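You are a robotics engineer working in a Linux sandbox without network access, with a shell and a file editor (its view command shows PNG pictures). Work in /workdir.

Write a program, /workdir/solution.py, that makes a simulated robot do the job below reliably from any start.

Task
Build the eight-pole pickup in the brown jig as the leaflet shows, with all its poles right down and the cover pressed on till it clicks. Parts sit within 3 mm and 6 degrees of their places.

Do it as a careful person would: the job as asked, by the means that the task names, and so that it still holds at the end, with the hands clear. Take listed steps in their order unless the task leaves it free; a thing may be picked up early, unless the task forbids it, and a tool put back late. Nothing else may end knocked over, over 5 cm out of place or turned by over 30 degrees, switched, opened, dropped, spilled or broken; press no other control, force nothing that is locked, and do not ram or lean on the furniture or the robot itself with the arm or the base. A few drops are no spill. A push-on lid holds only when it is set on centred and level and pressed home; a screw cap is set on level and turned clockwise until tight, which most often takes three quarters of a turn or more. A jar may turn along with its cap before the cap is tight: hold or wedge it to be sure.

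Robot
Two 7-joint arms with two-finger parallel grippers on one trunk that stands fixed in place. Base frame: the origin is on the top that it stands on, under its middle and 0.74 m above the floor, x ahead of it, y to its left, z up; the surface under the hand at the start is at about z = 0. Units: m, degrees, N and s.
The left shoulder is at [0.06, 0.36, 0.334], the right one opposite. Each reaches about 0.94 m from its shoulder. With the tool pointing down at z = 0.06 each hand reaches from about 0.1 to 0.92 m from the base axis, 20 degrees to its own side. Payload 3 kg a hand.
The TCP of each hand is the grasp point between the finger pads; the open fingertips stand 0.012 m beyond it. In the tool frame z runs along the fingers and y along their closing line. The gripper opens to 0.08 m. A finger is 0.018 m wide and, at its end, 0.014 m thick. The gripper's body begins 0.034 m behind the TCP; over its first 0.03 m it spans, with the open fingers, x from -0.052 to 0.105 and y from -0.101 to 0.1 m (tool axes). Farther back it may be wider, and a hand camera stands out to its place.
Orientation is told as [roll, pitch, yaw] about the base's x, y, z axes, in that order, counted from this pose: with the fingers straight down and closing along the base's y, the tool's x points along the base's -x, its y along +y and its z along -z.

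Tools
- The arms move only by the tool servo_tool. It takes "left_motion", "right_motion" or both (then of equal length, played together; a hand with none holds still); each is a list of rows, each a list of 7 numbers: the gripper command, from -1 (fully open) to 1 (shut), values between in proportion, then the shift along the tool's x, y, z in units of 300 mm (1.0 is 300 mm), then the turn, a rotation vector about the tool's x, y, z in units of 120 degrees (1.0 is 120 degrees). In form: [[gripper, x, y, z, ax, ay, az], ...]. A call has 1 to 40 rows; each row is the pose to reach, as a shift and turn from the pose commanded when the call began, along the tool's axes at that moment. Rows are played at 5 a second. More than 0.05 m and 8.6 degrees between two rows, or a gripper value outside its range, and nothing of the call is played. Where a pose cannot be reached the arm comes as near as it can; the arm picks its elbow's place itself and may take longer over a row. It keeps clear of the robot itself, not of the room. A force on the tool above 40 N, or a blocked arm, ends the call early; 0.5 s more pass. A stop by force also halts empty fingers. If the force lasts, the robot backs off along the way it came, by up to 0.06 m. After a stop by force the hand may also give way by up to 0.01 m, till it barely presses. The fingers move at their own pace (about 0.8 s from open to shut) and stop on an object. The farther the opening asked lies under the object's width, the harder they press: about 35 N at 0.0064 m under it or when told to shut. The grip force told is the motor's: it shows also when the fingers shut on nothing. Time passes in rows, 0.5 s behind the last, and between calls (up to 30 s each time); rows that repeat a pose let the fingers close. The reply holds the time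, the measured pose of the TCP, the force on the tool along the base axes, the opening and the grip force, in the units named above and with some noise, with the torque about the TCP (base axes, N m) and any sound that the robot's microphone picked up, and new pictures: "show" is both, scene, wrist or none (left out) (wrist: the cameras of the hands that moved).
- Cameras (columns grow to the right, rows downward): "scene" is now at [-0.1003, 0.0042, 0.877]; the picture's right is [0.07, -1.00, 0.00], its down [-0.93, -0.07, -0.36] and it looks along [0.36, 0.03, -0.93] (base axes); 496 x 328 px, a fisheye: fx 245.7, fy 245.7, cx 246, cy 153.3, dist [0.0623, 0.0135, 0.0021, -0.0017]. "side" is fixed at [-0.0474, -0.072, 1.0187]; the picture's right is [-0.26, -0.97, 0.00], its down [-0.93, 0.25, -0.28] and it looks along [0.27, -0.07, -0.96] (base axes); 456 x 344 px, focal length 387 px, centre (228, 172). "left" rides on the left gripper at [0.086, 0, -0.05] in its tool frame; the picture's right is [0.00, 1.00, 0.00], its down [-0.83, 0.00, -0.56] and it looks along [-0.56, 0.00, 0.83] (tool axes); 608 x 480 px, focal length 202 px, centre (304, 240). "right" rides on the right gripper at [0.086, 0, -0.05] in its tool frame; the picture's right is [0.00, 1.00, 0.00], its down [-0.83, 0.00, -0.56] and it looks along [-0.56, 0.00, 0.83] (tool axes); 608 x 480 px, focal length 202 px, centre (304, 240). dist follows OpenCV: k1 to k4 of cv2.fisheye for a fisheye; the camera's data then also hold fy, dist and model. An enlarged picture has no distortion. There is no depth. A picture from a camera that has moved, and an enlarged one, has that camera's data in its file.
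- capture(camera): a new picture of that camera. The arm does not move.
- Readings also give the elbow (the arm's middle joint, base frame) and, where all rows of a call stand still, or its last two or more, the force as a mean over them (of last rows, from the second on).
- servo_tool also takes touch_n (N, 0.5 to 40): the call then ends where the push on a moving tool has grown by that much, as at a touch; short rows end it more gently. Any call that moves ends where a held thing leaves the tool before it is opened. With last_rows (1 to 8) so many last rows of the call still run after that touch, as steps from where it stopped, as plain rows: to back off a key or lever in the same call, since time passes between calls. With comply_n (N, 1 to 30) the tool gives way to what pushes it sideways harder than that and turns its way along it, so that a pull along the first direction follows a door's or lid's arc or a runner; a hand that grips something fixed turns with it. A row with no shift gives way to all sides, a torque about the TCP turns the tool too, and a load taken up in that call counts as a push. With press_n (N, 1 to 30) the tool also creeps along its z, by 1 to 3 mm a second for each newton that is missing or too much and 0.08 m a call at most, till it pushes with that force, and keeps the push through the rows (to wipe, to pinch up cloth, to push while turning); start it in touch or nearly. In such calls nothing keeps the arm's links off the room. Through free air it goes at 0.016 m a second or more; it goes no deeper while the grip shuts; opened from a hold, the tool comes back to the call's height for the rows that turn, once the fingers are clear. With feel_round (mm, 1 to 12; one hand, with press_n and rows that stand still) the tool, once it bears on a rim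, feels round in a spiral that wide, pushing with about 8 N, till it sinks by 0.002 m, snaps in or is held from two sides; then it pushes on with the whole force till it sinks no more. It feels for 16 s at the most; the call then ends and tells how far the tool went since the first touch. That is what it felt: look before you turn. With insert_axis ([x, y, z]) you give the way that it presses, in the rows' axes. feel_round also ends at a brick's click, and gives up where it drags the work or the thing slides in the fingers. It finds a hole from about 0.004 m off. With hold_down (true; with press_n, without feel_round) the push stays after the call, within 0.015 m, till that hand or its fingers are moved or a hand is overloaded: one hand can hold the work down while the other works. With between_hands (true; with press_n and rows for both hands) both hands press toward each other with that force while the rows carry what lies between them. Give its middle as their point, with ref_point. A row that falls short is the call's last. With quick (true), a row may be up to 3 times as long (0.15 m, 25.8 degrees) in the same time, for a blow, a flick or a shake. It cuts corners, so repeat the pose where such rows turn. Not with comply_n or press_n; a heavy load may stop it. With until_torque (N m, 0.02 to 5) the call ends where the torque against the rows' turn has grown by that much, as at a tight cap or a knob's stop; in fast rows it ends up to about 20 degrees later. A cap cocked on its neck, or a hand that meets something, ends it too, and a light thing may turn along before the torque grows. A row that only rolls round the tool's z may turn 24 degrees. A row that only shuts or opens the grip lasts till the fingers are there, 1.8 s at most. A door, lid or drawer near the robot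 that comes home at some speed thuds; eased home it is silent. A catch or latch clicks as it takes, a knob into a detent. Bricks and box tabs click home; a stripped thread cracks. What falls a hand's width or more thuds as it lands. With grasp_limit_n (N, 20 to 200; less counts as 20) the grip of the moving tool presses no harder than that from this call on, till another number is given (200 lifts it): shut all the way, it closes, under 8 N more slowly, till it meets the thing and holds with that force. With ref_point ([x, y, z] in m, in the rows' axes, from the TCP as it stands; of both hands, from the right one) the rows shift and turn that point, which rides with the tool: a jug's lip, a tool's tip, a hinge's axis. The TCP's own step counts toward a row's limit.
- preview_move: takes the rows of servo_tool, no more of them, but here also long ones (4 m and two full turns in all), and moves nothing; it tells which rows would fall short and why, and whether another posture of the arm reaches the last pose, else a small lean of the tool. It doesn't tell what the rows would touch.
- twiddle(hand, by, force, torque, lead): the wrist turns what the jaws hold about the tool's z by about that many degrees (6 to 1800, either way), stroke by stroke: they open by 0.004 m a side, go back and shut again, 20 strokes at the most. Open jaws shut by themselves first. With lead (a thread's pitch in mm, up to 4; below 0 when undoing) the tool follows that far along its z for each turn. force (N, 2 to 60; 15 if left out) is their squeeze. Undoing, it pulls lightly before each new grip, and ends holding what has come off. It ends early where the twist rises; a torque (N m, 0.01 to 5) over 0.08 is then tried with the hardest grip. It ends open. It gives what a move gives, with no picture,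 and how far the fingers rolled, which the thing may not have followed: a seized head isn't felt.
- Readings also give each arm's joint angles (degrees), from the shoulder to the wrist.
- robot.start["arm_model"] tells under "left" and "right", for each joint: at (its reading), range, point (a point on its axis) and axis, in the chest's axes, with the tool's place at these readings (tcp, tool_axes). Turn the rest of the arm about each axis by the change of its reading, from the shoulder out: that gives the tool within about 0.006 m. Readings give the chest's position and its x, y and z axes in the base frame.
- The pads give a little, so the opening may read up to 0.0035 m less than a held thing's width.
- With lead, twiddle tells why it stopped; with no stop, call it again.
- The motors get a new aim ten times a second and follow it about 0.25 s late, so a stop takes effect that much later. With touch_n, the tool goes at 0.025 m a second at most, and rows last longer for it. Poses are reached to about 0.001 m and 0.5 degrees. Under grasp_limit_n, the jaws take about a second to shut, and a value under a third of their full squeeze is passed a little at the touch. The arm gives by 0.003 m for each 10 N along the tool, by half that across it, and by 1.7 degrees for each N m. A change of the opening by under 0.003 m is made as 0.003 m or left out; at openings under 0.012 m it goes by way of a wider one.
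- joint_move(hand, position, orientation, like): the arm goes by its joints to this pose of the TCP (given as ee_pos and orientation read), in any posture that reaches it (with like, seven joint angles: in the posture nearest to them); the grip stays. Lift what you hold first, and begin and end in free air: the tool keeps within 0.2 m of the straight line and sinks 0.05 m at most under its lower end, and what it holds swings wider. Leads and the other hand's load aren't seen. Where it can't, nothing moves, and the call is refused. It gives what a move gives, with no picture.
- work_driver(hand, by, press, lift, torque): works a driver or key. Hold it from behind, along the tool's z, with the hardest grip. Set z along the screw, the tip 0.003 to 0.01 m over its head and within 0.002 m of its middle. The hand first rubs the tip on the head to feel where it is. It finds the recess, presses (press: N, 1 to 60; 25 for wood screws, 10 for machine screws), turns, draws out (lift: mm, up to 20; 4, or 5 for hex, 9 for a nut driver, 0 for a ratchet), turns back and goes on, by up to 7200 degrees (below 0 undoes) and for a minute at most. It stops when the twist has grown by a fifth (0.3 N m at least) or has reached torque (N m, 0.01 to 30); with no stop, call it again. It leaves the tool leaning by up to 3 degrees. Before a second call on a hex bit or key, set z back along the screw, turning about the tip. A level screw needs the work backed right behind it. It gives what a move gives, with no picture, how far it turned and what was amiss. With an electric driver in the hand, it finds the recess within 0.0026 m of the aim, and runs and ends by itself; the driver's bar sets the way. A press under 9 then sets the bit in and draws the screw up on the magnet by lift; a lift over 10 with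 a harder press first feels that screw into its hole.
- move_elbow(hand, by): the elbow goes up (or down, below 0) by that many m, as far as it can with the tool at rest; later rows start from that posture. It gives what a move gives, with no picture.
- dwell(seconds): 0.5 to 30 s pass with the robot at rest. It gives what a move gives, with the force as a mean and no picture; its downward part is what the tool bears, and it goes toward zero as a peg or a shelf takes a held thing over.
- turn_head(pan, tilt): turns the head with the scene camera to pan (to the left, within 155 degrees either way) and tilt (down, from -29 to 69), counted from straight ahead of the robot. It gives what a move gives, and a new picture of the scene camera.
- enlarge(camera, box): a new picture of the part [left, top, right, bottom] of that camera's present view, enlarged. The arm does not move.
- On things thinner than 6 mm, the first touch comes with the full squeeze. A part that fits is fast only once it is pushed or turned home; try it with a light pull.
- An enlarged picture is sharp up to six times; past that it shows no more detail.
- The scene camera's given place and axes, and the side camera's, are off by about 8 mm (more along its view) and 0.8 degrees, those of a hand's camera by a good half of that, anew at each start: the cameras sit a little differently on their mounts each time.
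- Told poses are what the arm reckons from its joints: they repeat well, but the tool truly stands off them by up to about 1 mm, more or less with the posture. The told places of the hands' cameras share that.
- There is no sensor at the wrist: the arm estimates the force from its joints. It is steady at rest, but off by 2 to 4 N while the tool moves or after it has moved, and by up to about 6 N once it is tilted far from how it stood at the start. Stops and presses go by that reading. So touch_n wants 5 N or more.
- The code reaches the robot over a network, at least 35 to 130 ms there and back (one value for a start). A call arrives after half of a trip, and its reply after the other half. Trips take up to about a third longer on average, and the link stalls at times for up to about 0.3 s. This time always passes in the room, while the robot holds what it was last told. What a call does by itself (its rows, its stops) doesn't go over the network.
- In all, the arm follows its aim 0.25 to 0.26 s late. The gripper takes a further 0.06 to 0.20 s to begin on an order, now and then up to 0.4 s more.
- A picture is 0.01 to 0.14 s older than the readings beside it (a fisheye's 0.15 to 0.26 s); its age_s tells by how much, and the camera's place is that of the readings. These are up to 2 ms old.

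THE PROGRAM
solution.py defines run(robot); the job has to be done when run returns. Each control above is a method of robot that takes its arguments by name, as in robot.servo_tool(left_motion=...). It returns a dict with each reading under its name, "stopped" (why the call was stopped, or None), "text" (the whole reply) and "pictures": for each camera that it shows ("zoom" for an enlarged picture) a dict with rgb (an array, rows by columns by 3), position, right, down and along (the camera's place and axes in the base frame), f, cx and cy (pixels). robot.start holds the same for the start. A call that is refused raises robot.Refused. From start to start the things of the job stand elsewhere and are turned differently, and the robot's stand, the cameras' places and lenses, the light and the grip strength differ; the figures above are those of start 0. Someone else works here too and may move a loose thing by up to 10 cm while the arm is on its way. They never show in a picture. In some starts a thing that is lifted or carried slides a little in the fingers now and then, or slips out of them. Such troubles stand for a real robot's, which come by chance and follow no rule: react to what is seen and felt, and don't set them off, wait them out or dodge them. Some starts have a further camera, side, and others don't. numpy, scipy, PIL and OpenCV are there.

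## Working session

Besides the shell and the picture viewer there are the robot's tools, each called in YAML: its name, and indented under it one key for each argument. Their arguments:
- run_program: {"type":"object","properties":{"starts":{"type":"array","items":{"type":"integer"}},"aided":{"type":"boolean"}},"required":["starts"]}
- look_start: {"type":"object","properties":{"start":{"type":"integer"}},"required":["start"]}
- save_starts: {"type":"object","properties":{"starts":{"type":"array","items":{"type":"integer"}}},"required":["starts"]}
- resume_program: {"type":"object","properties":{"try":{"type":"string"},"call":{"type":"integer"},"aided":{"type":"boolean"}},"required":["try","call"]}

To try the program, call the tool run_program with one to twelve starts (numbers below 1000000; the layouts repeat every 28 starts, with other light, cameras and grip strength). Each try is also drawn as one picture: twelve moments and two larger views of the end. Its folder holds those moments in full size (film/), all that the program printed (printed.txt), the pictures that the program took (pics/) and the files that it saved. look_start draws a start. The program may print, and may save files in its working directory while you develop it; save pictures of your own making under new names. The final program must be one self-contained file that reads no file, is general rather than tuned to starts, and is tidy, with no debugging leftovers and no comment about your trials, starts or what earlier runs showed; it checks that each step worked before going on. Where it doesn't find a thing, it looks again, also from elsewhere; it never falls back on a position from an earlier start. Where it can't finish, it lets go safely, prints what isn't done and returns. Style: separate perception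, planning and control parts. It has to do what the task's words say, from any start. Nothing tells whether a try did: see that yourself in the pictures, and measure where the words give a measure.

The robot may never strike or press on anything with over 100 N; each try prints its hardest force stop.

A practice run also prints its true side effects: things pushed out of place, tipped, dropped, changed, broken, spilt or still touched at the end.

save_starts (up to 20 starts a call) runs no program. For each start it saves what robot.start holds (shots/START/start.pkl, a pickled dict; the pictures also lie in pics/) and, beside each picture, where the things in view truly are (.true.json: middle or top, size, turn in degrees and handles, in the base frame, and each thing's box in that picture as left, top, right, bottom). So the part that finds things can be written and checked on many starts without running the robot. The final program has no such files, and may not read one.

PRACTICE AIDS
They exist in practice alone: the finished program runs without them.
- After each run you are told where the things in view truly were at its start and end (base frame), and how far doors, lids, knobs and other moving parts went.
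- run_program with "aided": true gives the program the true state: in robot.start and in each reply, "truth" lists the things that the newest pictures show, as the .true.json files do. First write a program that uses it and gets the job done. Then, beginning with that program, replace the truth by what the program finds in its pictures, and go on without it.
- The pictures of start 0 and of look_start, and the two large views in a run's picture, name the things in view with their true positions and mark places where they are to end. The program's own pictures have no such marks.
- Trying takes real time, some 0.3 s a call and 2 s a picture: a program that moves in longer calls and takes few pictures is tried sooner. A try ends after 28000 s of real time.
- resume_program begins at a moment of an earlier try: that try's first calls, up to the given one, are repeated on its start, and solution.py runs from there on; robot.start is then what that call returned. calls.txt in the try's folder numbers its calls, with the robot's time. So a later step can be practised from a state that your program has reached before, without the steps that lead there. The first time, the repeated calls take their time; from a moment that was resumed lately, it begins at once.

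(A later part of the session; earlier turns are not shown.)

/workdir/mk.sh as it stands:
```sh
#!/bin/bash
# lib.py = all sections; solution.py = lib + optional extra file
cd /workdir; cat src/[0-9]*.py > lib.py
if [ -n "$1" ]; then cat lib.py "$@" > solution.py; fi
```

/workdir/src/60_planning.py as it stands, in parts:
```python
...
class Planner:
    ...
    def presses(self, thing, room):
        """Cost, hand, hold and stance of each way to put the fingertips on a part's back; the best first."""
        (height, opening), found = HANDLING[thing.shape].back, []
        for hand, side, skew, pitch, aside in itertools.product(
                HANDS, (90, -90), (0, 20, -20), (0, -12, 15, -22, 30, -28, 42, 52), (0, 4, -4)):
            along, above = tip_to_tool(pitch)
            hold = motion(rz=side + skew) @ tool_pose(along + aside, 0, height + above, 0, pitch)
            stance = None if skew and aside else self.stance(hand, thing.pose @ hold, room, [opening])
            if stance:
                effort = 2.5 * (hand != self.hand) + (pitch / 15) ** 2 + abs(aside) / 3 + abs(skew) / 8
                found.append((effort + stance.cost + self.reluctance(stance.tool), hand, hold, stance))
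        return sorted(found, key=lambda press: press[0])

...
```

```bash
cd /workdir && sed -i 's/(0, -12, 15, -22, 30, -28, 42, 52), (0, 4, -4)/(0, -12, 15, -22, 30, -28, 42), (0, 4, -4)/' src/60_planning.py; ./mk.sh; cat src/30_vision.py src/45_inspection.py
```

```text
# =============================================================================
# Perception: pictures and edge fitting
# =============================================================================

LINEAR_LIGHT = np.float32((np.arange(256) / 128) ** 2.2)  # in linear light, blur does not shift an edge


class View:
    """A picture with the pose of the camera that took it."""

    def __init__(self, picture, pose, screens=(), opening=80.0):
        self.rgb = np.ascontiguousarray(picture["rgb"])
        self.focal = float(picture["f"])
        self.centre = np.array([picture["cx"], picture["cy"]], float) - 0.5
        self.pose, self.screens, self.opening = pose, list(screens), opening

    @property
    def eye(self):
        return self.pose[:3, 3]

    def project(self, points):
        local = (points - self.eye) @ self.pose[:3, :3]
        return self.centre + self.focal * local[..., :2] / np.maximum(local[..., 2:], 1e-3)

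    def holds(self, pixels, border=4.0):
        rows, columns = self.rgb.shape[:2]
        return ((pixels >= border) & (pixels <= (columns - 1 - border, rows - 1 - border))).all(axis=-1)

    def sees(self, points, screens=()):
        """Which points lie in the picture and are hidden neither by the hand nor by the screens."""
        seen = self.holds(self.project(points))
        if not seen.any():
            return seen
        for solid, margin in [*((solid, 0.8) for solid in self.screens), *((solid, -0.15) for solid in screens)]:
            if seen.any() and solid.may_hide(points, self.eye):
                seen[seen] = ~solid.hides(points[seen], self.eye, margin)
        return seen

    def grain_at(self, point):
        """Millimetres to a pixel at this point."""
        return max((point - self.eye) @ self.pose[:3, 2], 1.0) / self.focal

    def window(self, pixels, margin):
        """The part of the picture round these pixels, and its corner."""
        size = np.array(self.rgb.shape[1::-1])
        low = np.clip(pixels.min(axis=0) - margin, 0, size - 8).astype(int)
        high = np.clip(pixels.max(axis=0) + margin, low + 8, size).astype(int)
        return self.rgb[low[1]:high[1], low[0]:high[0]], low


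def edge_field(rgb, blur=0.0, faint=1.8):
    """Edge directions as doubled angles, of length near one on any clear edge."""
    smooth = cv2.GaussianBlur(rgb.astype(np.float32), (0, 0), 0.9)
    dx, dy = (cv2.Sobel(smooth, -1, *order, scale=1 / 8) for order in ((1, 0), (0, 1)))
    doubled = np.dstack([(dx * dx - dy * dy).mean(axis=2), (2 * dx * dy).mean(axis=2)])
    strength = np.hypot(doubled[..., 0], doubled[..., 1])
    ridge = strength / (cv2.dilate(strength, np.ones((5, 5))) + 1e-6)
    field = doubled * (ridge / (strength + faint ** 2))[..., None]
    return cv2.GaussianBlur(field, (0, 0), blur) if blur else field


def sample(image, pixels, method=cv2.INTER_LINEAR):
    return cv2.remap(image, np.ascontiguousarray(pixels, np.float32), None, method, borderMode=cv2.BORDER_REPLICATE)


class Outline:
    """The edge points of a posed shape that one view shows, and how they move with the pose."""

    def __init__(self, view, shape, pose, screens=()):
        local, tangents = shape.edges_seen_from(transform(inverse(pose), view.eye))
        points = transform(pose, local)
        seen = view.sees(points, [*shape.solids_at(pose), *screens])
        self.view, self.index, self.points = view, np.flatnonzero(seen), points[seen]
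        self.pixels = view.project(self.points)
        self.along = unit(view.project(self.points + 0.05 * tangents[seen] @ pose[:3, :3].T) - self.pixels)
        self.across = self.along[:, ::-1] * (-1, 1)
        axes = pose[:3, :3].T
        speeds = np.concatenate([np.broadcast_to(axes, (len(self.points), 3, 3)),
                                 np.radians(np.cross(axes, (self.points - pose[:3, 3])[:, None]))], axis=1)
        self.flow = (view.project(self.points[:, None] + 0.01 * speeds) - self.pixels[:, None]).swapaxes(1, 2) / 0.01

    def scores(self, steps, blur):
        """Summed agreement with the picture's edges, for each small motion of the shape."""
        rgb, corner = self.view.window(self.pixels, (np.abs(self.flow) @ np.abs(steps).max(axis=0)).max() + 3 * blur + 6)
        field, (nx, ny) = edge_field(rgb, blur), np.float32(self.across.T)
        flow = np.float32(np.dstack([self.flow, self.pixels - corner]))
        scores = []
        for batch in np.array_split(np.float32(np.c_[steps, np.ones(len(steps))]), 1 + len(steps) // 2000):
            values = sample(field, np.dstack([flow[:, 0] @ batch.T, flow[:, 1] @ batch.T]))
            scores.append((nx * nx - ny * ny) @ values[..., 0] + (2 * nx * ny) @ values[..., 1])
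        return np.concatenate(scores)

    def offsets(self, reach, faint=1.2):
        """How far across each point the likeliest edge lies, in pixels, and how clear it is (0 to 1)."""
        steps = np.arange(-reach - 1.5, reach + 1.6, 0.5)
        rgb, corner = self.view.window(self.pixels, reach + 10)
        light = cv2.GaussianBlur(cv2.LUT(rgb, LINEAR_LIGHT), (0, 0), 0.8)
        line = self.pixels[:, None] - corner + steps[None, :, None] * self.across[:, None]
        profile = sum(sample(light, line + side * self.along[:, None], cv2.INTER_CUBIC) for side in (-1.5, 0.0, 1.5)) / 3
        slope = np.sqrt(((profile[:, 2:] - profile[:, :-2]) ** 2).mean(axis=2))
        level = ndimage.uniform_filter1d(profile.mean(axis=2), 7, axis=1, mode="nearest")[:, 2:-2]
        before, here, after = slope[:, :-2], slope[:, 1:-1], slope[:, 2:]
        contrast = 58 * here / (level.clip(0) + 0.02) ** 0.545
        clarity = np.where((here >= before) & (here > after), contrast ** 2 / (contrast ** 2 + 9 * faint ** 2), 0.0)
        places = steps[2:-2] + 0.25 * (before - after) / np.minimum(before - 2 * here + after, -1e-9)
        merit = np.where(clarity > 0, clarity * np.exp(-0.5 * (places.clip(-99, 99) / (0.6 * reach)) ** 2), 0.0)
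        best = (np.arange(len(merit)), merit.argmax(axis=1))
        return np.where(clarity[best] > 0, places[best], 0.0), clarity[best]


@dataclass
class Fit:
    pose: np.ndarray
    support: float = 0.0
    count: int = 0


def outlines_of(shape, pose, views, screens):
    outlines = [Outline(view, shape.as_in(view), pose, screens) for view in views]
    return [outline for outline in outlines if len(outline.pixels) >= 6]


def search(shape, pose, views, span, screens=(), keep=3):
    """The best few poses on a grid round this one; span is its half size in the shape's own axes."""
    outlines = outlines_of(shape, pose, views, screens)
    if not outlines:
        return []
    speed = np.sqrt(np.mean(np.vstack([(outline.flow ** 2).sum(axis=1) for outline in outlines]), axis=0))
    travel, blur = np.asarray(span, float) * speed, 1.0
    while np.prod(2 * np.floor(travel / (1.5 * blur) + 0.5) + 1) > 12000:
        blur += 0.5
    axes = [np.linspace(-half, half, 2 * count + 1) if count else np.zeros(1)
            for half, count in zip(span, np.floor(travel / (1.5 * blur) + 0.5).astype(int))]
    steps = np.stack(np.meshgrid(*axes, indexing="ij"), axis=-1)
    scores = sum(outline.scores(steps.reshape(-1, 6), blur) for outline in outlines).reshape(steps.shape[:-1])
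    peaks = np.argwhere(scores == ndimage.maximum_filter(scores, 3, mode="nearest"))
    peaks = sorted(map(tuple, peaks), key=lambda peak: -scores[peak])[:keep]
    return [pose @ motion(*steps[peak]) for peak in peaks]


def refine(shape, pose, views, anchor, leeway, screens=()):
    """Draws the shape onto the edges near it; leeway says how far it may stray from the anchor."""
    stiffness = np.diag(1 / np.maximum(leeway, 1e-3) ** 2)
    for reach, tolerance in ((4.0, 2.0), (3.0, 1.0), (2.0, 0.6), (2.0, 0.5)):
        outlines = outlines_of(shape, pose, views, screens)
        if not outlines:
            return Fit(pose)
        slopes = np.vstack([np.einsum("ni,nij->nj", outline.across, outline.flow) for outline in outlines])
        offsets, clarity = np.hstack([outline.offsets(reach) for outline in outlines])
        astray, step = motion_of(inverse(anchor) @ pose), np.zeros(6)
        for _ in range(4):
            weights = clarity / (1 + ((offsets - slopes @ step) / tolerance) ** 2)
            normal = (slopes.T * weights) @ slopes + stiffness
            step = np.linalg.solve(normal, slopes.T @ (weights * offsets) - stiffness @ astray)
        pose = pose @ motion(*step)
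    support = np.mean(clarity * np.exp(-0.5 * ((offsets - slopes @ step) / 0.7) ** 2))
    return Fit(pose, float(support), len(offsets))


def locate(shape, guess, views, span, leeway=None, screens=()):
    """The pose near the guess that explains the pictures best."""
    leeway = np.asarray(span if leeway is None else leeway, float)
    starts = [guess, *search(shape, guess, views, span, screens)]
    fits = [refine(shape, start, views, guess, leeway, screens) for start in starts]
    return max(fits, key=lambda fit: fit.support * np.sqrt(fit.count))


# ----------------------------------------------------------------------------- close looks

def bounds_of(thing, margin=6.0):
    (x, y), z = thing.shape.size[:2] / 2 + margin, thing.shape.size[2]
    return transform(thing.pose, Solid.box((-x, x), (-y, y), (-margin / 2, z + margin / 2)).corners)


def along_sight(pose, point, view, height):
    """The pose moved along the line of sight to one of its points, till that point has the given height.

    One picture tells a direction much better than a distance, and heights on the bench are known.
    """
    point = transform(pose, point)
    ray = point - view.eye
    return shifted(pose, ray * (height - point[2]) / ray[2])


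def share_seen(thing, view, screens):
    return len(Outline(view, thing.shape, thing.pose, screens).points) / len(thing.shape.points)


def sighting(thing, view, screens, shift=4.0, turn=3.0, focus=None):
    """The fit of a resting thing near its last place; it is most exact at the focus."""
    turn, depth = (0.0, 0.2) if thing.shape is POLE else (4 * turn, 0.3) if thing.shape is FALLEN_POLE else (turn, 1.0)
    span, leeway = on_table(thing.pose, shift, turn, 0), on_table(thing.pose, shift, turn, depth)
    if tilt_of(thing.pose) > 2.5 and thing.place[2] > 6:
        leeway[3:5] = leeway[3:5].clip(4.0)
    fit = locate(thing.shape, thing.pose, [view], span, leeway, screens)
    focus = thing.place if focus is None else focus
    fit.pose = along_sight(fit.pose, transform(inverse(thing.pose), focus), view, focus[2])
    return fit


class Grip:
    """A part in the fingers, with its pose in the tool frame."""

    def __init__(self, thing, tool, width):
        self.thing, self.width = thing, width
        self.pose, self.bias = inverse(tool) @ thing.pose, 0.0

    def fit(self, guess, view, screens, span, swing):
        return locate(self.thing.shape, guess, [view], span, (1.5, 0.4, 1.5, 0.2, swing, 0.2), screens)

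    def measure(self, tool, view, screens):
        """Finds the pose exactly while the part still rests on the bench, and how much too high it looks."""
        fit, height = self.fit(self.thing.pose, view, screens, (2.5, 0.6, 2.5, 0, 0, 0), 0.3), self.thing.pose[2, 3]
        self.pose = inverse(tool) @ along_sight(fit.pose, (0, 0, 0), view, height)
        self.bias = np.clip(fit.pose[2, 3] - height, -0.7, 0.7)

    def follow_slide(self, tool, view, screens):
        """Takes account of how the part has turned or sunk in the fingers; False if it does not show."""
        before = tool @ self.pose
        fit = self.fit(before, view, screens, (6, 0, 6, 0, 9, 0), 4.0)
        slide = motion_of(inverse(before) @ along_sight(fit.pose, (0, 0, 0), view, before[2, 3]))
        if fit.support > 0.45 and (abs(slide[0]) > 0.45 or abs(slide[4]) > 1.5):
            rise = (fit.pose @ inverse(self.pose))[2, 3] - tool[2, 3]
            self.pose = inverse(tool) @ along_sight(fit.pose, (0, 0, 0), view, fit.pose[2, 3] - max(rise, self.bias))
        self.thing.pose = tool @ self.pose
        return fit.support > 0.22

    @property
    def load(self):
        return [self.thing.shape.hull.placed(self.pose)]


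def seated_fit(thing, view, screens):
    """The fit of a part that has been let go at its seat, however it has come to rest."""
    if thing.shape is POLE:
        return locate(POLE_HEAD, thing.pose, [view], (2.5, 2.5, 0, 0, 0, 0), (2.5, 2.5, 0, 0, 0, 0), screens)
    swings = np.degrees(3 / thing.shape.size[1::-1].clip(30))
    return locate(thing.shape, thing.pose, [view], (3, 2, 0, swings[0], 1.6 * swings[1], 2), (3, 3, 2, 5, 5, 3), screens)


def seated_pose(thing, view, screens):
    """Where a part lies at its seat, and whether it is right down there."""
    fit, (length, width, height) = seated_fit(thing, view, screens), thing.shape.size
    least_support, most_astray = (0.45, 1.3) if thing.shape is POLE else (0.3, 2.4)
    if fit.support <= least_support:
        return thing.pose, False
    pose = along_sight(fit.pose, (0, 0, height), view, thing.pose[2, 3] + height)
    astray = np.linalg.norm(transform(pose, (0, 0, height)) - transform(thing.pose, (0, 0, height)))
    uneven = np.abs(pose[2, :2] * (length, width)).max()
    askew = abs(yaw_of(inverse(thing.pose) @ pose))
    return flattened(pose, thing.pose[2, 3]), astray < most_astray and uneven < 2 and askew < 4
```

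```bash
cd /workdir && cat src/40_survey.py
```

```text
# ----------------------------------------------------------------------------- finding things on the bench

WORK_AREA = ((50, -700), (510, 50))
GUITAR_HEIGHT, GUITAR_FITTINGS = 45.0, 72.0
HIGHEST_HEAP = 64.0
HEADINGS = 12


@dataclass(eq=False)
class Thing:
    shape: Shape
    pose: np.ndarray
    support: float = 1.0
    mate: "Thing" = None

    @property
    def place(self):
        return transform(self.pose, (0, 0, self.shape.size[2] / 2))

    @property
    def has_fallen(self):
        """Whether it rests otherwise than on its foot on the bench."""
        return tilt_of(self.pose) > 2.5 or self.pose[2, 3] > 2

    @property
    def lies(self):
        """Whether it is a pole that lies or leans."""
        return self.shape is POLE and tilt_of(self.pose) > 25

    @property
    def hull(self):
        return self.shape.hull.placed(self.pose)

    @property
    def solids(self):
        return self.shape.solids_at(self.pose)


@dataclass(eq=False)
class Seat:
    """The place of a part, counted from the thing that it goes on or into."""
    shape: Shape
    mate: Thing
    offset: np.ndarray

    @property
    def pose(self):
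        return self.mate.pose @ self.offset

    def holds(self, thing):
        """Whether the part is in this seat, right down or not."""
        offset = transform(inverse(self.pose), thing.place) - (0, 0, self.shape.size[2] / 2)
        skew = 0 if self.shape is POLE else abs(wrapped(2 * yaw_of(inverse(self.pose) @ thing.pose))) / 2
        return thing.shape is self.shape and np.all(np.abs(offset) < (4, 4, 12)) and max(skew, tilt_of(thing.pose)) < 9


def joined(tiles):
    """Rows of adjoining pictures as one, with their exposures evened out."""
    def matched(tile, edge, neighbour):
        return tile * np.median((neighbour + 1) / (edge + 1), axis=0)

    rows = []
    for row in tiles:
        strip = row[0].astype(np.float32)
        for tile in row[1:]:
            strip = np.hstack([strip, matched(tile, tile[:, :2].mean(axis=1), strip[:, -2:].mean(axis=1))])
        rows.append(matched(strip, strip[:2].mean(axis=0), rows[-1][-2:].mean(axis=0)) if rows else strip)
    return np.vstack(rows).clip(0, 255).astype(np.uint8)


class TopView:
    """A stretch of the bench as the given views show it from above, at any height."""

    def __init__(self, views, low, high, step=1.0):
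        self.views, self.low, self.step = views, np.array(low, float), step
        self.cells = tuple(np.ceil((np.array(high) - low) / step).astype(int))
        self._fields = {}

    def points(self, z, stride=1):
        xs, ys = (self.low[k] + self.step * np.arange(0, self.cells[k], stride) for k in (0, 1))
        return np.stack(np.broadcast_arrays(xs[:, None], ys[None, :], float(z)), axis=-1)

    def picture(self, view, z, fineness=1):
        """The view's colours on this plane."""
        step = self.step / fineness
        corner = self.low - (self.step - step) / 2
        plane = np.array([[0, step, corner[0]], [step, 0, corner[1]], [0, 0, z]]) - np.outer(view.eye, (0, 0, 1))
        lens = np.array([[view.focal, 0, view.centre[0]], [0, view.focal, view.centre[1]], [0, 0, 1]])
        return cv2.warpPerspective(view.rgb, lens @ view.pose[:3, :3].T @ plane,
                                   (self.cells[1] * fineness, self.cells[0] * fineness),
                                   flags=cv2.INTER_LINEAR | cv2.WARP_INVERSE_MAP, borderMode=cv2.BORDER_REPLICATE)

    def shown(self, view, z):
        points = self.points(z, 4)
        seen = view.sees(points.reshape(-1, 3)).reshape(points.shape[:2])
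        return np.kron(ndimage.minimum_filter(seen, 2), np.ones((4, 4), bool))[:self.cells[0], :self.cells[1]]

    def field(self, z):
        """Edge directions on this plane, as complex doubled angles, averaged over the views."""
        if z not in self._fields:
            total, count = np.zeros((*self.cells, 2), np.float32), np.zeros(self.cells, np.float32)
            for view in self.views:
                shown = self.shown(view, z)
                field = cv2.resize(edge_field(self.picture(view, z, 2)), self.cells[::-1], interpolation=cv2.INTER_AREA)
                total += field * shown[..., None]
                count += shown
            self._fields[z] = (total[..., 0] - 1j * total[..., 1]) / -np.maximum(count, min(2, len(self.views)))
        return self._fields[z]

    def relief(self, solids):
        """The height of the tallest of these solids over each cell."""
        heights = np.zeros(self.cells, np.float32)
        for solid in sorted(solids, key=lambda solid: solid.high[2]):
            cells = ((solid.corners[:, 1::-1] - self.low[::-1]) / self.step).round().astype(np.int32)
            cv2.fillConvexPoly(heights, cv2.convexHull(cells), float(solid.high[2]))
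        return heights

    def edge_volume(self, levels, relief, border):
        """How well an edge of each heading fits at these levels, where they are over the relief."""
        volume = np.zeros((HEADINGS, len(levels), *np.add(self.cells, 2 * border)), np.int16)
        headings = np.exp(-2j * np.pi * np.arange(HEADINGS) / HEADINGS)[:, None, None]
        for k, z in enumerate(self.step * levels):
            field = ndimage.gaussian_filter(self.field(z), 0.8) * (z > relief + 2)
            volume[:, k, border:-border, border:-border] = 150 * (field * headings).real
        return volume

    def likely_poses(self, shape, rests, rise, count, solids):
        """Where the shape's edges match best: resting in one of these ways, at any yaw and up to so high."""
        stencils = [stencil for rest in rests for stencil in stencils_of(shape, rest, self.step, 60 if rise else 160)]
        cells, relief = np.vstack([stencil[1] for stencil in stencils]), self.relief(solids)
        bottom, top = cells[:, 2].min(), min(cells[:, 2].max() + int(rise / self.step), int(HIGHEST_HEAP / self.step))
        border = np.abs(cells[:, :2]).max()
        volume = self.edge_volume(np.arange(bottom, top + 1), relief, border)
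        best, choice = np.zeros(self.cells), np.zeros((2, *self.cells), int)
        for index, (pose, cells, headings) in enumerate(stencils):
            lifts = np.arange(min(top - cells[:, 2].max(), int(rise / self.step)) + 1)
            score = np.zeros((len(lifts), *self.cells), np.int16)
            for (x, y, z), heading in zip(cells + (border, border, -bottom), headings) if len(lifts) else ():
                score += volume[heading, z:z + len(lifts), x:x + self.cells[0], y:y + self.cells[1]]
            score *= relief < Thing(shape, pose).place[2] + self.step * lifts[:, None, None]
            better = score.max(axis=0, initial=0) / len(cells) > best
            if better.any():
                best[better] = score[:, better].max(axis=0) / len(cells)
                choice[0, better], choice[1, better] = index, score[:, better].argmax(axis=0)
        return [shifted(stencils[choice[0][peak]][0], self.step * np.r_[peak, choice[1][peak]] + (*self.low, 0))
                for peak in peaks_of(best, int(min(1.2 * shape.size[1], 26) / self.step), count)]


def peaks_of(scores, size, count):
    peaks = np.argwhere((scores == ndimage.maximum_filter(scores, size)) & (scores > 0))
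    return sorted(map(tuple, peaks), key=lambda peak: -scores[peak])[:count]


def stencils_of(shape, rest, step, most):
    """For each yaw: the shape's pose, the cells of the edges that it shows from above, and their headings."""
    eye = np.array([1.0, 1.0, 5000.0])
    local, tangents = shape.edges_seen_from(transform(inverse(rest), eye))
    points, tangents = transform(rest, local), tangents @ rest[:3, :3].T
    seen = (np.abs(tangents[:, 2]) < 0.9) & (local[:, 2] > 0.3 * local[:, 2].max())
    for solid in shape.solids_at(rest):
        seen &= ~solid.hides(points, eye, -0.15)
    chosen = np.flatnonzero(seen)[np.linspace(0, seen.sum() - 1, min(seen.sum(), most)).astype(int)]
    points, headings = points[chosen], np.degrees(np.arctan2(tangents[chosen, 1], tangents[chosen, 0]))
    radius = np.hypot(*points[:, :2].T).max()
    for yaw in np.linspace(0, 180, int(np.pi * radius / 2 / step) if radius > 6 else 1, endpoint=False):
        turn = motion(rz=yaw)
        yield (turn @ rest, (transform(turn, points) / step).round().astype(int),
               ((headings + yaw + 90) * HEADINGS / 180).round().astype(int) % HEADINGS)


def on_table(pose, shift, turn, height=0.5):
    """Span or leeway, in a resting thing's own axes, for a shift and a turn on the table."""
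    upright = np.abs(pose[2, :3])
    return np.r_[shift + (height - shift) * upright, 0.02 + turn * upright]


def near(things, pose, shape):
    """Those things that may hide a shape at this pose."""
    return [thing for thing in things if thing.hull.distance(pose[:3, 3]) < 50 + shape.size[0] / 2]


def solids_of(things):
    return [solid for thing in things for solid in thing.solids]


def trusted(fit, shape):
    """The support of a fit, less where little of the shape shows."""
    return fit.support * min(1.0, fit.count / len(shape.points))


def upright_fit(shape, guess, views, shift, things):
    turn = 0.0 if shape is POLE else 3.0
    fit = locate(shape, guess, views, on_table(guess, shift, turn / 2, 0), on_table(guess, 2, turn),
                 [thing.hull for thing in near(things, guess, shape)])
    return Thing(shape, flattened(fit.pose, 0.0), trusted(fit, shape))


def fallen_fit(shape, guess, views, shift, things):
    looks, swings = FALLEN_POLE if shape is POLE else shape, np.degrees(1.5 * shift / shape.size[1::-1]).clip(0, 15)
    span, fit = np.r_[np.full(3, shift), (14, 14, 0.02) if shape is POLE else (*swings, 3)], Fit(guess)
    for share in (1.0, 0.4):
        fit = locate(looks, fit.pose, views, share * span, 2 * span, solids_of(near(things, guess, shape)))
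    level = tilt_of(fit.pose) < (12 if shape is POLE else 3) and fit.pose[2, 3] < 2
    return Thing(shape, flattened(fit.pose, 0.0) if level else fit.pose, trusted(fit, looks))


def bar_kernel(heading, along, across):
    """Averages over the cells whose distances along and across this heading lie within the given bounds."""
    points = np.moveaxis(np.mgrid[-20:21, -20:21], 0, -1) @ motion(rz=heading)[:2, :2]
    low, high = np.array([along, across]).T
    kernel = (np.minimum(np.abs(points) - low, high - np.abs(points)) + 0.5).clip(0, 1).prod(axis=-1)
    return np.float32(kernel / kernel.sum())


def lying_pole_scores(top, ground):
    """The best heading of a lying pole at each cell and its score: a pole is greyer than the bench and has a streak."""
    points = top.points(0)
    points[..., 2] = ground + 6.5
    shown = [top.shown(view, 7) for view in top.views]
    shares = np.float32(shown / np.maximum(np.sum(shown, axis=0), 2))
    colours = [np.log(sample(cv2.GaussianBlur(np.float32(view.rgb), (0, 0), 0.9), view.project(points)) + 12)
               for view in top.views]
    greyness = sum(share * (colour[..., 2] - colour[..., 0]) for share, colour in zip(shares, colours))
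    headings, scores = np.arange(0, 180, 10), []
    for heading in headings:
        flanks, streak = 3 * motion(rz=heading)[1::-1, 1], 0
        for share, colour in zip(shares, colours):
            blue = np.ascontiguousarray(colour[..., 2])
            beside = (cv2.warpAffine(blue, np.c_[np.eye(2), side * flanks], blue.shape[::-1],
                                     borderMode=cv2.BORDER_REPLICATE) for side in (-1, 1))
            ridge = (2 * (blue - np.maximum(*beside))).clip(0, 1)
            streak += share * cv2.dilate(ridge, np.uint8(bar_kernel(heading, (-1, 0.1), (-1, 2.1))[17:24, 17:24] > 0))
        inside = bar_kernel(heading, (-1, 11), (-1, 3.5))
        around = (bar_kernel(heading, (-1, 11), (6, 9)) + bar_kernel(heading, (13.5, 17), (-1, 3.5))) / 2
        line = bar_kernel(heading, (-1, 10.5), (-1, 1.5)) - bar_kernel(heading, (14.5, 19), (-1, 1.5))
        grey = cv2.filter2D(greyness, -1, inside - around).clip(None, 0.25)
        scores.append(0.5 * cv2.filter2D(streak, -1, line) + 0.6 * grey)
    return headings[np.argmax(scores, axis=0)], np.max(scores, axis=0)


def pole_ends(top, solids, count):
    """The centres of those level discs over the solids that are most like the end of a pole."""
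    spokes = np.add.outer(np.arange(-6, 7), 1j * np.arange(-6, 7))
    kernel = np.exp(-0.5 * (np.abs(spokes) - 4.1) ** 2 + 2j * np.angle(spokes))
    levels, relief = np.arange(14.0, HIGHEST_HEAP, 2), ndimage.maximum_filter(top.relief(solids), 3)
    scores = np.array([(z > relief + 3) * sum(cv2.filter2D(part(top.field(z)), -1, part(kernel)) for part in (np.real, np.imag))
                       for z in levels])
    return [np.r_[top.low + peak[1:], levels[peak[0]]] for peak in peaks_of(scores, 7, count)]


class Search:
    """Proposes parts from one round of pictures, apart from the things that the bench has already."""

    def __init__(self, bench, views, earlier):
        self.bench, self.views, self.earlier = bench, views, earlier
        self.obstacles = [*(leaflet.hull for leaflet in bench.leaflets), *bench.guitar, *ROBOT_COLUMNS]
        self.top = functools.lru_cache(maxsize=3)(lambda reach, step: TopView(views, *bench.area(reach), step))

    def upright(self, shape, count, reach):
        """Things that stand on the bench."""
        top, things = self.top(reach, 1.0 if shape.size[1] < 15 else 2.0), self.bench.things
        guesses = top.likely_poses(shape, [np.eye(4)], 0, 6 + 4 * count,
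                                   [*(thing.hull for thing in things), *self.obstacles])
        return [upright_fit(shape, guess, self.views, 1.5 * top.step, things) for guess in guesses]

    def unmoved(self, shape, count, reach):
        """Parts that stand where they stood before, though something may now lie on them."""
        return [upright_fit(shape, thing.pose, self.views, 1.0, self.bench.things) for thing in self.earlier
                if thing.shape is shape and not thing.has_fallen]

    def seated(self, shape, count, reach):
        """Parts that have dropped into the seats that are next to be filled."""
        looks, parts = POLE_END if shape is POLE else shape, []
        for seat in self.bench.open_seats(shape) if shape is self.bench.left_to_do()[0] else ():
            fit = locate(looks, seat.pose, self.views, (1, 1, 0, 0, 0, 0), (1, 1, 0.5, 0.3, 0.3, 1),
                         solids_of(near(self.bench.things, seat.pose, shape)))
            parts.append(Thing(shape, fit.pose, trusted(fit, looks)))
        return parts

    def fallen(self, shape, count, reach):
        """Flat parts that lie or lean on other things."""
        top, things = self.top(reach, 2.0 if shape is MAGNET else 3.0), self.bench.things
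        swings = np.degrees(2.5 * top.step / shape.size[1::-1])
        tilts = itertools.product(swings[0] * np.arange(-2, 3), swings[1] * np.arange(-4, 5))
        rests = [shape.resting(*tilt) for tilt in tilts if np.hypot(*tilt) < 42]
        guesses = top.likely_poses(shape, rests, 42, 9 + count, [*solids_of(things), *self.obstacles])
        return [fallen_fit(shape, guess, self.views, top.step, things) for guess in guesses]

    def leaning(self, shape, count, reach):
        """Poles that lean on a thing or stand on it, found by their upper ends."""
        things, poles = self.bench.things, []

        def end_fit(pose, shift):
            screens = solids_of(near(things, pose, POLE))
            return locate(POLE_END, pose, self.views, (shift, shift, shift, 0, 0, 0), (2, 2, 2, 0.02, 0.02, 0.02), screens)

        ends = pole_ends(self.top(reach, 1.0), [*solids_of(things), *self.obstacles], 100)
        fits = [end_fit(motion(*end) @ motion(z=-24), 1.0) for end in ends]
        for fit in sorted(fits, key=lambda fit: -trusted(fit, POLE_END))[:8 + count]:
            solids = solids_of(near(things, fit.pose, POLE))
            for heading, lean in [(0, 0), *itertools.product(range(0, 360, 30), (26, 48))]:
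                guess = fit.pose @ motion(z=24, rz=heading) @ motion(ry=lean) @ motion(z=-24)
                hull = POLE.hull.placed(guess)
                if not lean or hull.low[2] > -4 and abs(min((hull.separation(solid) for solid in solids), default=9)) < 3.5:
                    pole = fallen_fit(POLE, guess, self.views, 1.5, things)
                    pole.support = min(pole.support, trusted(end_fit(pole.pose, 0.0), POLE_END))
                    poles.append(pole)
        return poles

    def lying(self, shape, count, reach):
        """Poles that lie on the bench or on a thing."""
        top, things, poles = self.top(reach, 1.0), self.bench.things, []
        ground = ndimage.grey_opening(top.relief(solids_of(things)), 7)
        headings, scores = lying_pole_scores(top, ground)
        covered = sum(thing.shape is COIL for thing in self.bench.built) == 2
        shiny = [thing.hull for thing in things if thing.shape in BOXES or thing.shape is BASEPLATE and not covered
                 or thing.shape is POLE and thing in self.bench.loose]
        scores *= ~ndimage.binary_dilation(top.relief([*shiny, *self.obstacles]) > 0, iterations=4)
        for peak in peaks_of(scores, 11, 4 + count):
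            guess = motion(*(top.low + peak), ground[peak], rz=headings[peak]) @ LYING_POLE
            fit = locate(FALLEN_POLE, guess, self.views, (0, 5, 4, 20, 0, 0),
                         (1.5 if ground[peak] else 0.3, 5, 4, 20, 0.02, 0.02))
            poles.append(Thing(POLE, fit.pose if fit.support > 0.3 else guess, scores[peak]))
        return poles


FLAT_PARTS = (COVER, BASEPLATE, COIL, MAGNET)
ALL_PARTS = (*FLAT_PARTS, POLE)

# The way to search, what for, how far from the jig, and the least support; the surest come first.
SEARCHES = ((Search.upright, ALL_PARTS, 260, 0.44), (Search.unmoved, ALL_PARTS, 0, 0.3),
            (Search.seated, ALL_PARTS, 0, 0.5), (Search.upright, ALL_PARTS, 400, 0.44), (Search.fallen, FLAT_PARTS, 260, 0.44),
            (Search.lying, [POLE], 260, 0.42), (Search.leaning, [POLE], 260, 0.5), (Search.lying, [POLE], 450, 0.42),
            (Search.upright, ALL_PARTS, 260, 0.38), (Search.lying, [POLE], 260, 0.34),
            (Search.upright, ALL_PARTS, 260, 0.3), (Search.fallen, FLAT_PARTS, 260, 0.33),
            (Search.leaning, [POLE], 260, 0.38), (Search.lying, [POLE], 260, 0.22))


def paleness(view):
    """From 0 where the picture has the colour of the bench to 1 where it has that of paper."""
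    colours = np.log(cv2.GaussianBlur(view.rgb, (0, 0), 0.8).astype(np.float32) + 8)
    warmth = colours[..., 0] - colours[..., 2]
    bench = view.project(np.array(list(itertools.product(range(150, 400, 10), range(-420, -200, 10), [0.0]))))
    return ((np.median(sample(warmth, bench[None])) - warmth) / 0.25).clip(0, 1)


def find_leaflets(views):
    """The standing cards beyond the work: pale faces with straight edges."""
    margin = np.array([(-93, y, 9.0) for y in range(-200, 201, 20)])
    beside = np.array([(-96.5 + 0.364 * z, y, z) for y in (-222, 222) for z in range(10, 80, 10)])
    papers, fields = [paleness(view) for view in views], [edge_field(view.rgb, 1.5) for view in views]

    def merit(places, yaw):
        total = 0
        for view, paper, field in zip(views, papers, fields):
            def pixels_of(points):
                return view.project(places[:, None] + transform(motion(rz=yaw), points))

            pixels = pixels_of(LEAFLET.points[::2])
            du, dv = unit(pixels_of(LEAFLET.points[::2] + LEAFLET.tangents[::2]) - pixels).transpose(2, 0, 1)
            values = sample(field, pixels) * view.holds(pixels)[..., None]
            total -= (values[..., 0] * (du * du - dv * dv) + values[..., 1] * 2 * du * dv).sum(axis=1)
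            for points, sign in ((margin, 1), (beside, -1)):
                pixels = pixels_of(points)
                total += sign * ((sample(paper, pixels) - 0.5) * view.holds(pixels)).sum(axis=1)
        return total

    xs, ys, yaws = np.arange(440, 700, 6.0), np.arange(-1000, 300, 8.0), np.arange(-12, 13, 2.0)
    places = np.array(list(itertools.product(xs, ys, [0.0])))
    scores = np.array([merit(places, yaw) for yaw in yaws])
    best = scores.max(axis=0).reshape(len(xs), len(ys))
    peaks = np.flatnonzero(best == ndimage.maximum_filter(best, 5))
    fits = []
    for peak in sorted(peaks, key=lambda peak: -best.flat[peak])[:20]:
        guess = motion(*places[peak], rz=yaws[scores[:, peak].argmax()])
        fits.append(locate(LEAFLET, guess, views, (6, 30, 0, 0, 0, 1.5), (6, 20, 0.5, 0.02, 0.02, 2)))
    leaflets = []
    for fit in sorted(fits, key=lambda fit: -fit.support * merit(fit.pose[None, :3, 3], yaw_of(fit.pose))[0]):
        leaflet = Thing(LEAFLET, fit.pose, fit.support)
        if fit.support > 0.38 and all(leaflet.hull.separation(other.hull) > -5 for other in leaflets):
            leaflets.append(leaflet)
    return leaflets


def find_guitar(views):
    """Solids round the teal guitar body and round the fittings that stand on it."""
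    top = TopView(views, (40, -400), (560, 400), 2.0)
    votes, seen = np.zeros(top.cells), np.zeros(top.cells)
    for view in views:
        colours = np.log(top.picture(view, GUITAR_HEIGHT).astype(np.float32) + 8)
        redness, shown = colours[..., 0] - colours[..., 1], top.shown(view, GUITAR_HEIGHT)
        votes += shown & (redness < np.percentile(redness[shown], 70) - 0.45)
        seen += shown
    labels, count = ndimage.label(ndimage.binary_opening(votes >= np.maximum(0.5 * seen, 1), iterations=2))
    if not count:
        return []
    body = labels == 1 + np.argmax(np.bincount(labels.ravel())[1:])
    places = top.points(0)[ndimage.binary_dilation(body, iterations=5)][:, :2].astype(np.float32)
    regions = [(np.abs(places[:, 0] - x) <= 18, GUITAR_HEIGHT) for x in range(40, 580, 32)]
    regions.append((places[:, 1] > places[:, 1].min() + 140, GUITAR_FITTINGS))
    outlines = [(cv2.approxPolyDP(cv2.convexHull(places[region]), 1.5, True)[:, 0], height)
                for region, height in regions if region.sum() > 20]
    return [Solid.prism(outline, 0, height) for outline, height in outlines if len(outline) > 2]


class Bench:
    """Where the things on the bench were last seen."""

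    def __init__(self):
        self.jig, self.built, self.loose = None, [], []
        self.fixtures, self.leaflets, self.guitar = [], [], []
        self.doubted = []

    @property
    def things(self):
        return [self.jig, *self.built, *self.loose, *self.fixtures]

    def area(self, reach):
        """The corners of the bench to so far on either side of the jig."""
        y = self.jig.pose[1, 3]
        return (min(36, 230 - 0.75 * reach), y - reach), (435 + reach / 3, y + reach)

    def missing(self, shape):
        return dict(PARTS)[shape] - sum(thing.shape is shape for thing in self.built + self.loose)

    def left_to_do(self):
        built = [thing.shape for thing in self.built]
        return [shape for shape, count in PARTS for _ in range(count - built.count(shape))]

    def open_seats(self, shape):
        """The seats for this kind of part that are still empty."""
        def built(kind):
            return [thing for thing in self.built if thing.shape is kind]

        if shape is BASEPLATE:
            seats = [Seat(shape, self.jig, motion(z=JIG_TOP))]
        elif shape is POLE:
            seats = [Seat(shape, coil, motion(x, 0, -5.8)) for coil in built(COIL) for x in HOLE_PLACES]
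        else:
            offsets = {MAGNET: [(0, 0, 2.2)], COIL: [(0, y, 8.0) for y in ROW_PLACES], COVER: [(0, 0, 7.0)]}[shape]
            seats = [Seat(shape, built(BASEPLATE)[0], motion(*offset)) for offset in offsets]
        return [seat for seat in seats if all(gap_between(seat.pose, thing.pose)[0] > 6 for thing in built(shape))]

    def screens(self, thing):
        """The solids near a thing that may hide it."""
        hull = thing.hull
        return solids_of(other for other in self.things if other is not thing and other.hull.separation(hull) < 45)

    def looks_of(self, thing):
        """The shape by which a thing is found best as it now stands."""
        if thing.shape is not COIL or thing not in self.built:
            return FALLEN_POLE if thing.lies else thing.shape
        places = [transform(inverse(thing.pose), pole.place)[0] for pole in self.built if pole.mate is thing]
        return coil_face(tuple(x for x in HOLE_PLACES if any(abs(x - place) < 5 for place in places)))

    def near_hand(self, tool, opening, thing):
        """The other things that the hand comes close to."""
        solids = [solid.placed(tool) for solid in hand_solids(opening)]
        return [other for other in (self.jig, *self.loose, *self.fixtures)
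                if other is not thing and min(solid.separation(other.hull) for solid in solids) < 5]

    def move(self, thing, pose):
        """Gives a thing a new pose; what is built on it goes along."""
        change, thing.pose = pose @ inverse(thing.pose), pose
        for other in self.built:
            if other.mate is thing:
                self.move(other, change @ other.pose)

    def has_room_for(self, thing):
        """Whether a thing can be there, with what is known already."""
        def is_in_the_way(other):
            if other.shape is thing.shape or not thing.has_fallen:
                return True
            in_a_hole = thing.shape is POLE and tilt_of(thing.pose) < 10 and other.shape in (COIL, COVER, RACK)
            return not in_a_hole and any(solid.distance(core) < 1 for solid in other.solids)

        hull, core = thing.hull, transform(thing.pose, (0, 0, 15)) if thing.shape is COVER else thing.place
        return hull.low[2] > -3 and not any(other.hull.separation(hull) < -3.5 and is_in_the_way(other) for other in self.things)

    def take_up(self, found, least, most, group):
        """Adds the best supported of these to the group; at doubted places they count for less."""
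        def merit(thing):
            return thing.support * 0.8 ** sum(other.shape is thing.shape and np.linalg.norm(other.place - thing.place) < 8
                                              for other in self.doubted)

        wanted = len(group) + most
        for thing in sorted(found, key=merit, reverse=True):
            if merit(thing) >= least and len(group) < wanted and self.has_room_for(thing):
                group.append(thing)

    def find_jig(self, views):
        if self.jig and locate(JIG, self.jig.pose, views, (2, 2, 0, 0, 0, 0), None, self.screens(self.jig)).support > 0.25:
            return True
        guesses = TopView(views, *WORK_AREA, 2.0).likely_poses(JIG, [np.eye(4)], 0, 3, [])
        jig = max((upright_fit(JIG, guess, views, 3.0, []) for guess in guesses), key=lambda jig: jig.support, default=None)
        if jig is None or jig.support < 0.28:
            return False
        self.jig = self.jig or jig
        self.move(self.jig, min((jig.pose, jig.pose @ motion(rz=180)), key=lambda pose: gap_between(pose, self.jig.pose)[1]))
        return True

    def read_survey(self, close_views, wide_views):
        """Finds everything anew; False if the jig does not show."""
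        if not self.find_jig(close_views):
            return False
        earlier, self.loose, self.fixtures = self.loose, [], []
        self.align(close_views)
        self.leaflets, self.guitar = find_leaflets(wide_views), find_guitar(wide_views)
        search, found = Search(self, close_views, earlier), {}
        for shape in (RACK, *BOXES):
            self.take_up(search.upright(shape, 1, 450), 0.33, 1, self.fixtures)
        for way, shapes, reach, least in SEARCHES:
            for shape in filter(self.missing, shapes):
                if (way, shape, reach) not in found:
                    found[way, shape, reach] = way(search, shape, self.missing(shape), reach)
                self.take_up(found[way, shape, reach], least, self.missing(shape), self.loose)
        return True

    def align(self, views):
        """Shifts each view so that all agree on the jig."""
        for view in views:
            fit = locate(JIG, self.jig.pose, [view], (2, 2, 0, 0, 0, 0), (2, 2, 0.01, 0.01, 0.01, 0.01),
                         [thing.hull for thing in self.built])
            if fit.support > 0.3:
                view.pose = shifted(view.pose, self.jig.pose[:3, 3] - fit.pose[:3, 3])
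```

```bash
cd /workdir && ./mk.sh dev.py && python3 -c "import ast;ast.parse(open('solution.py').read())"
```

```text
(no output)
```

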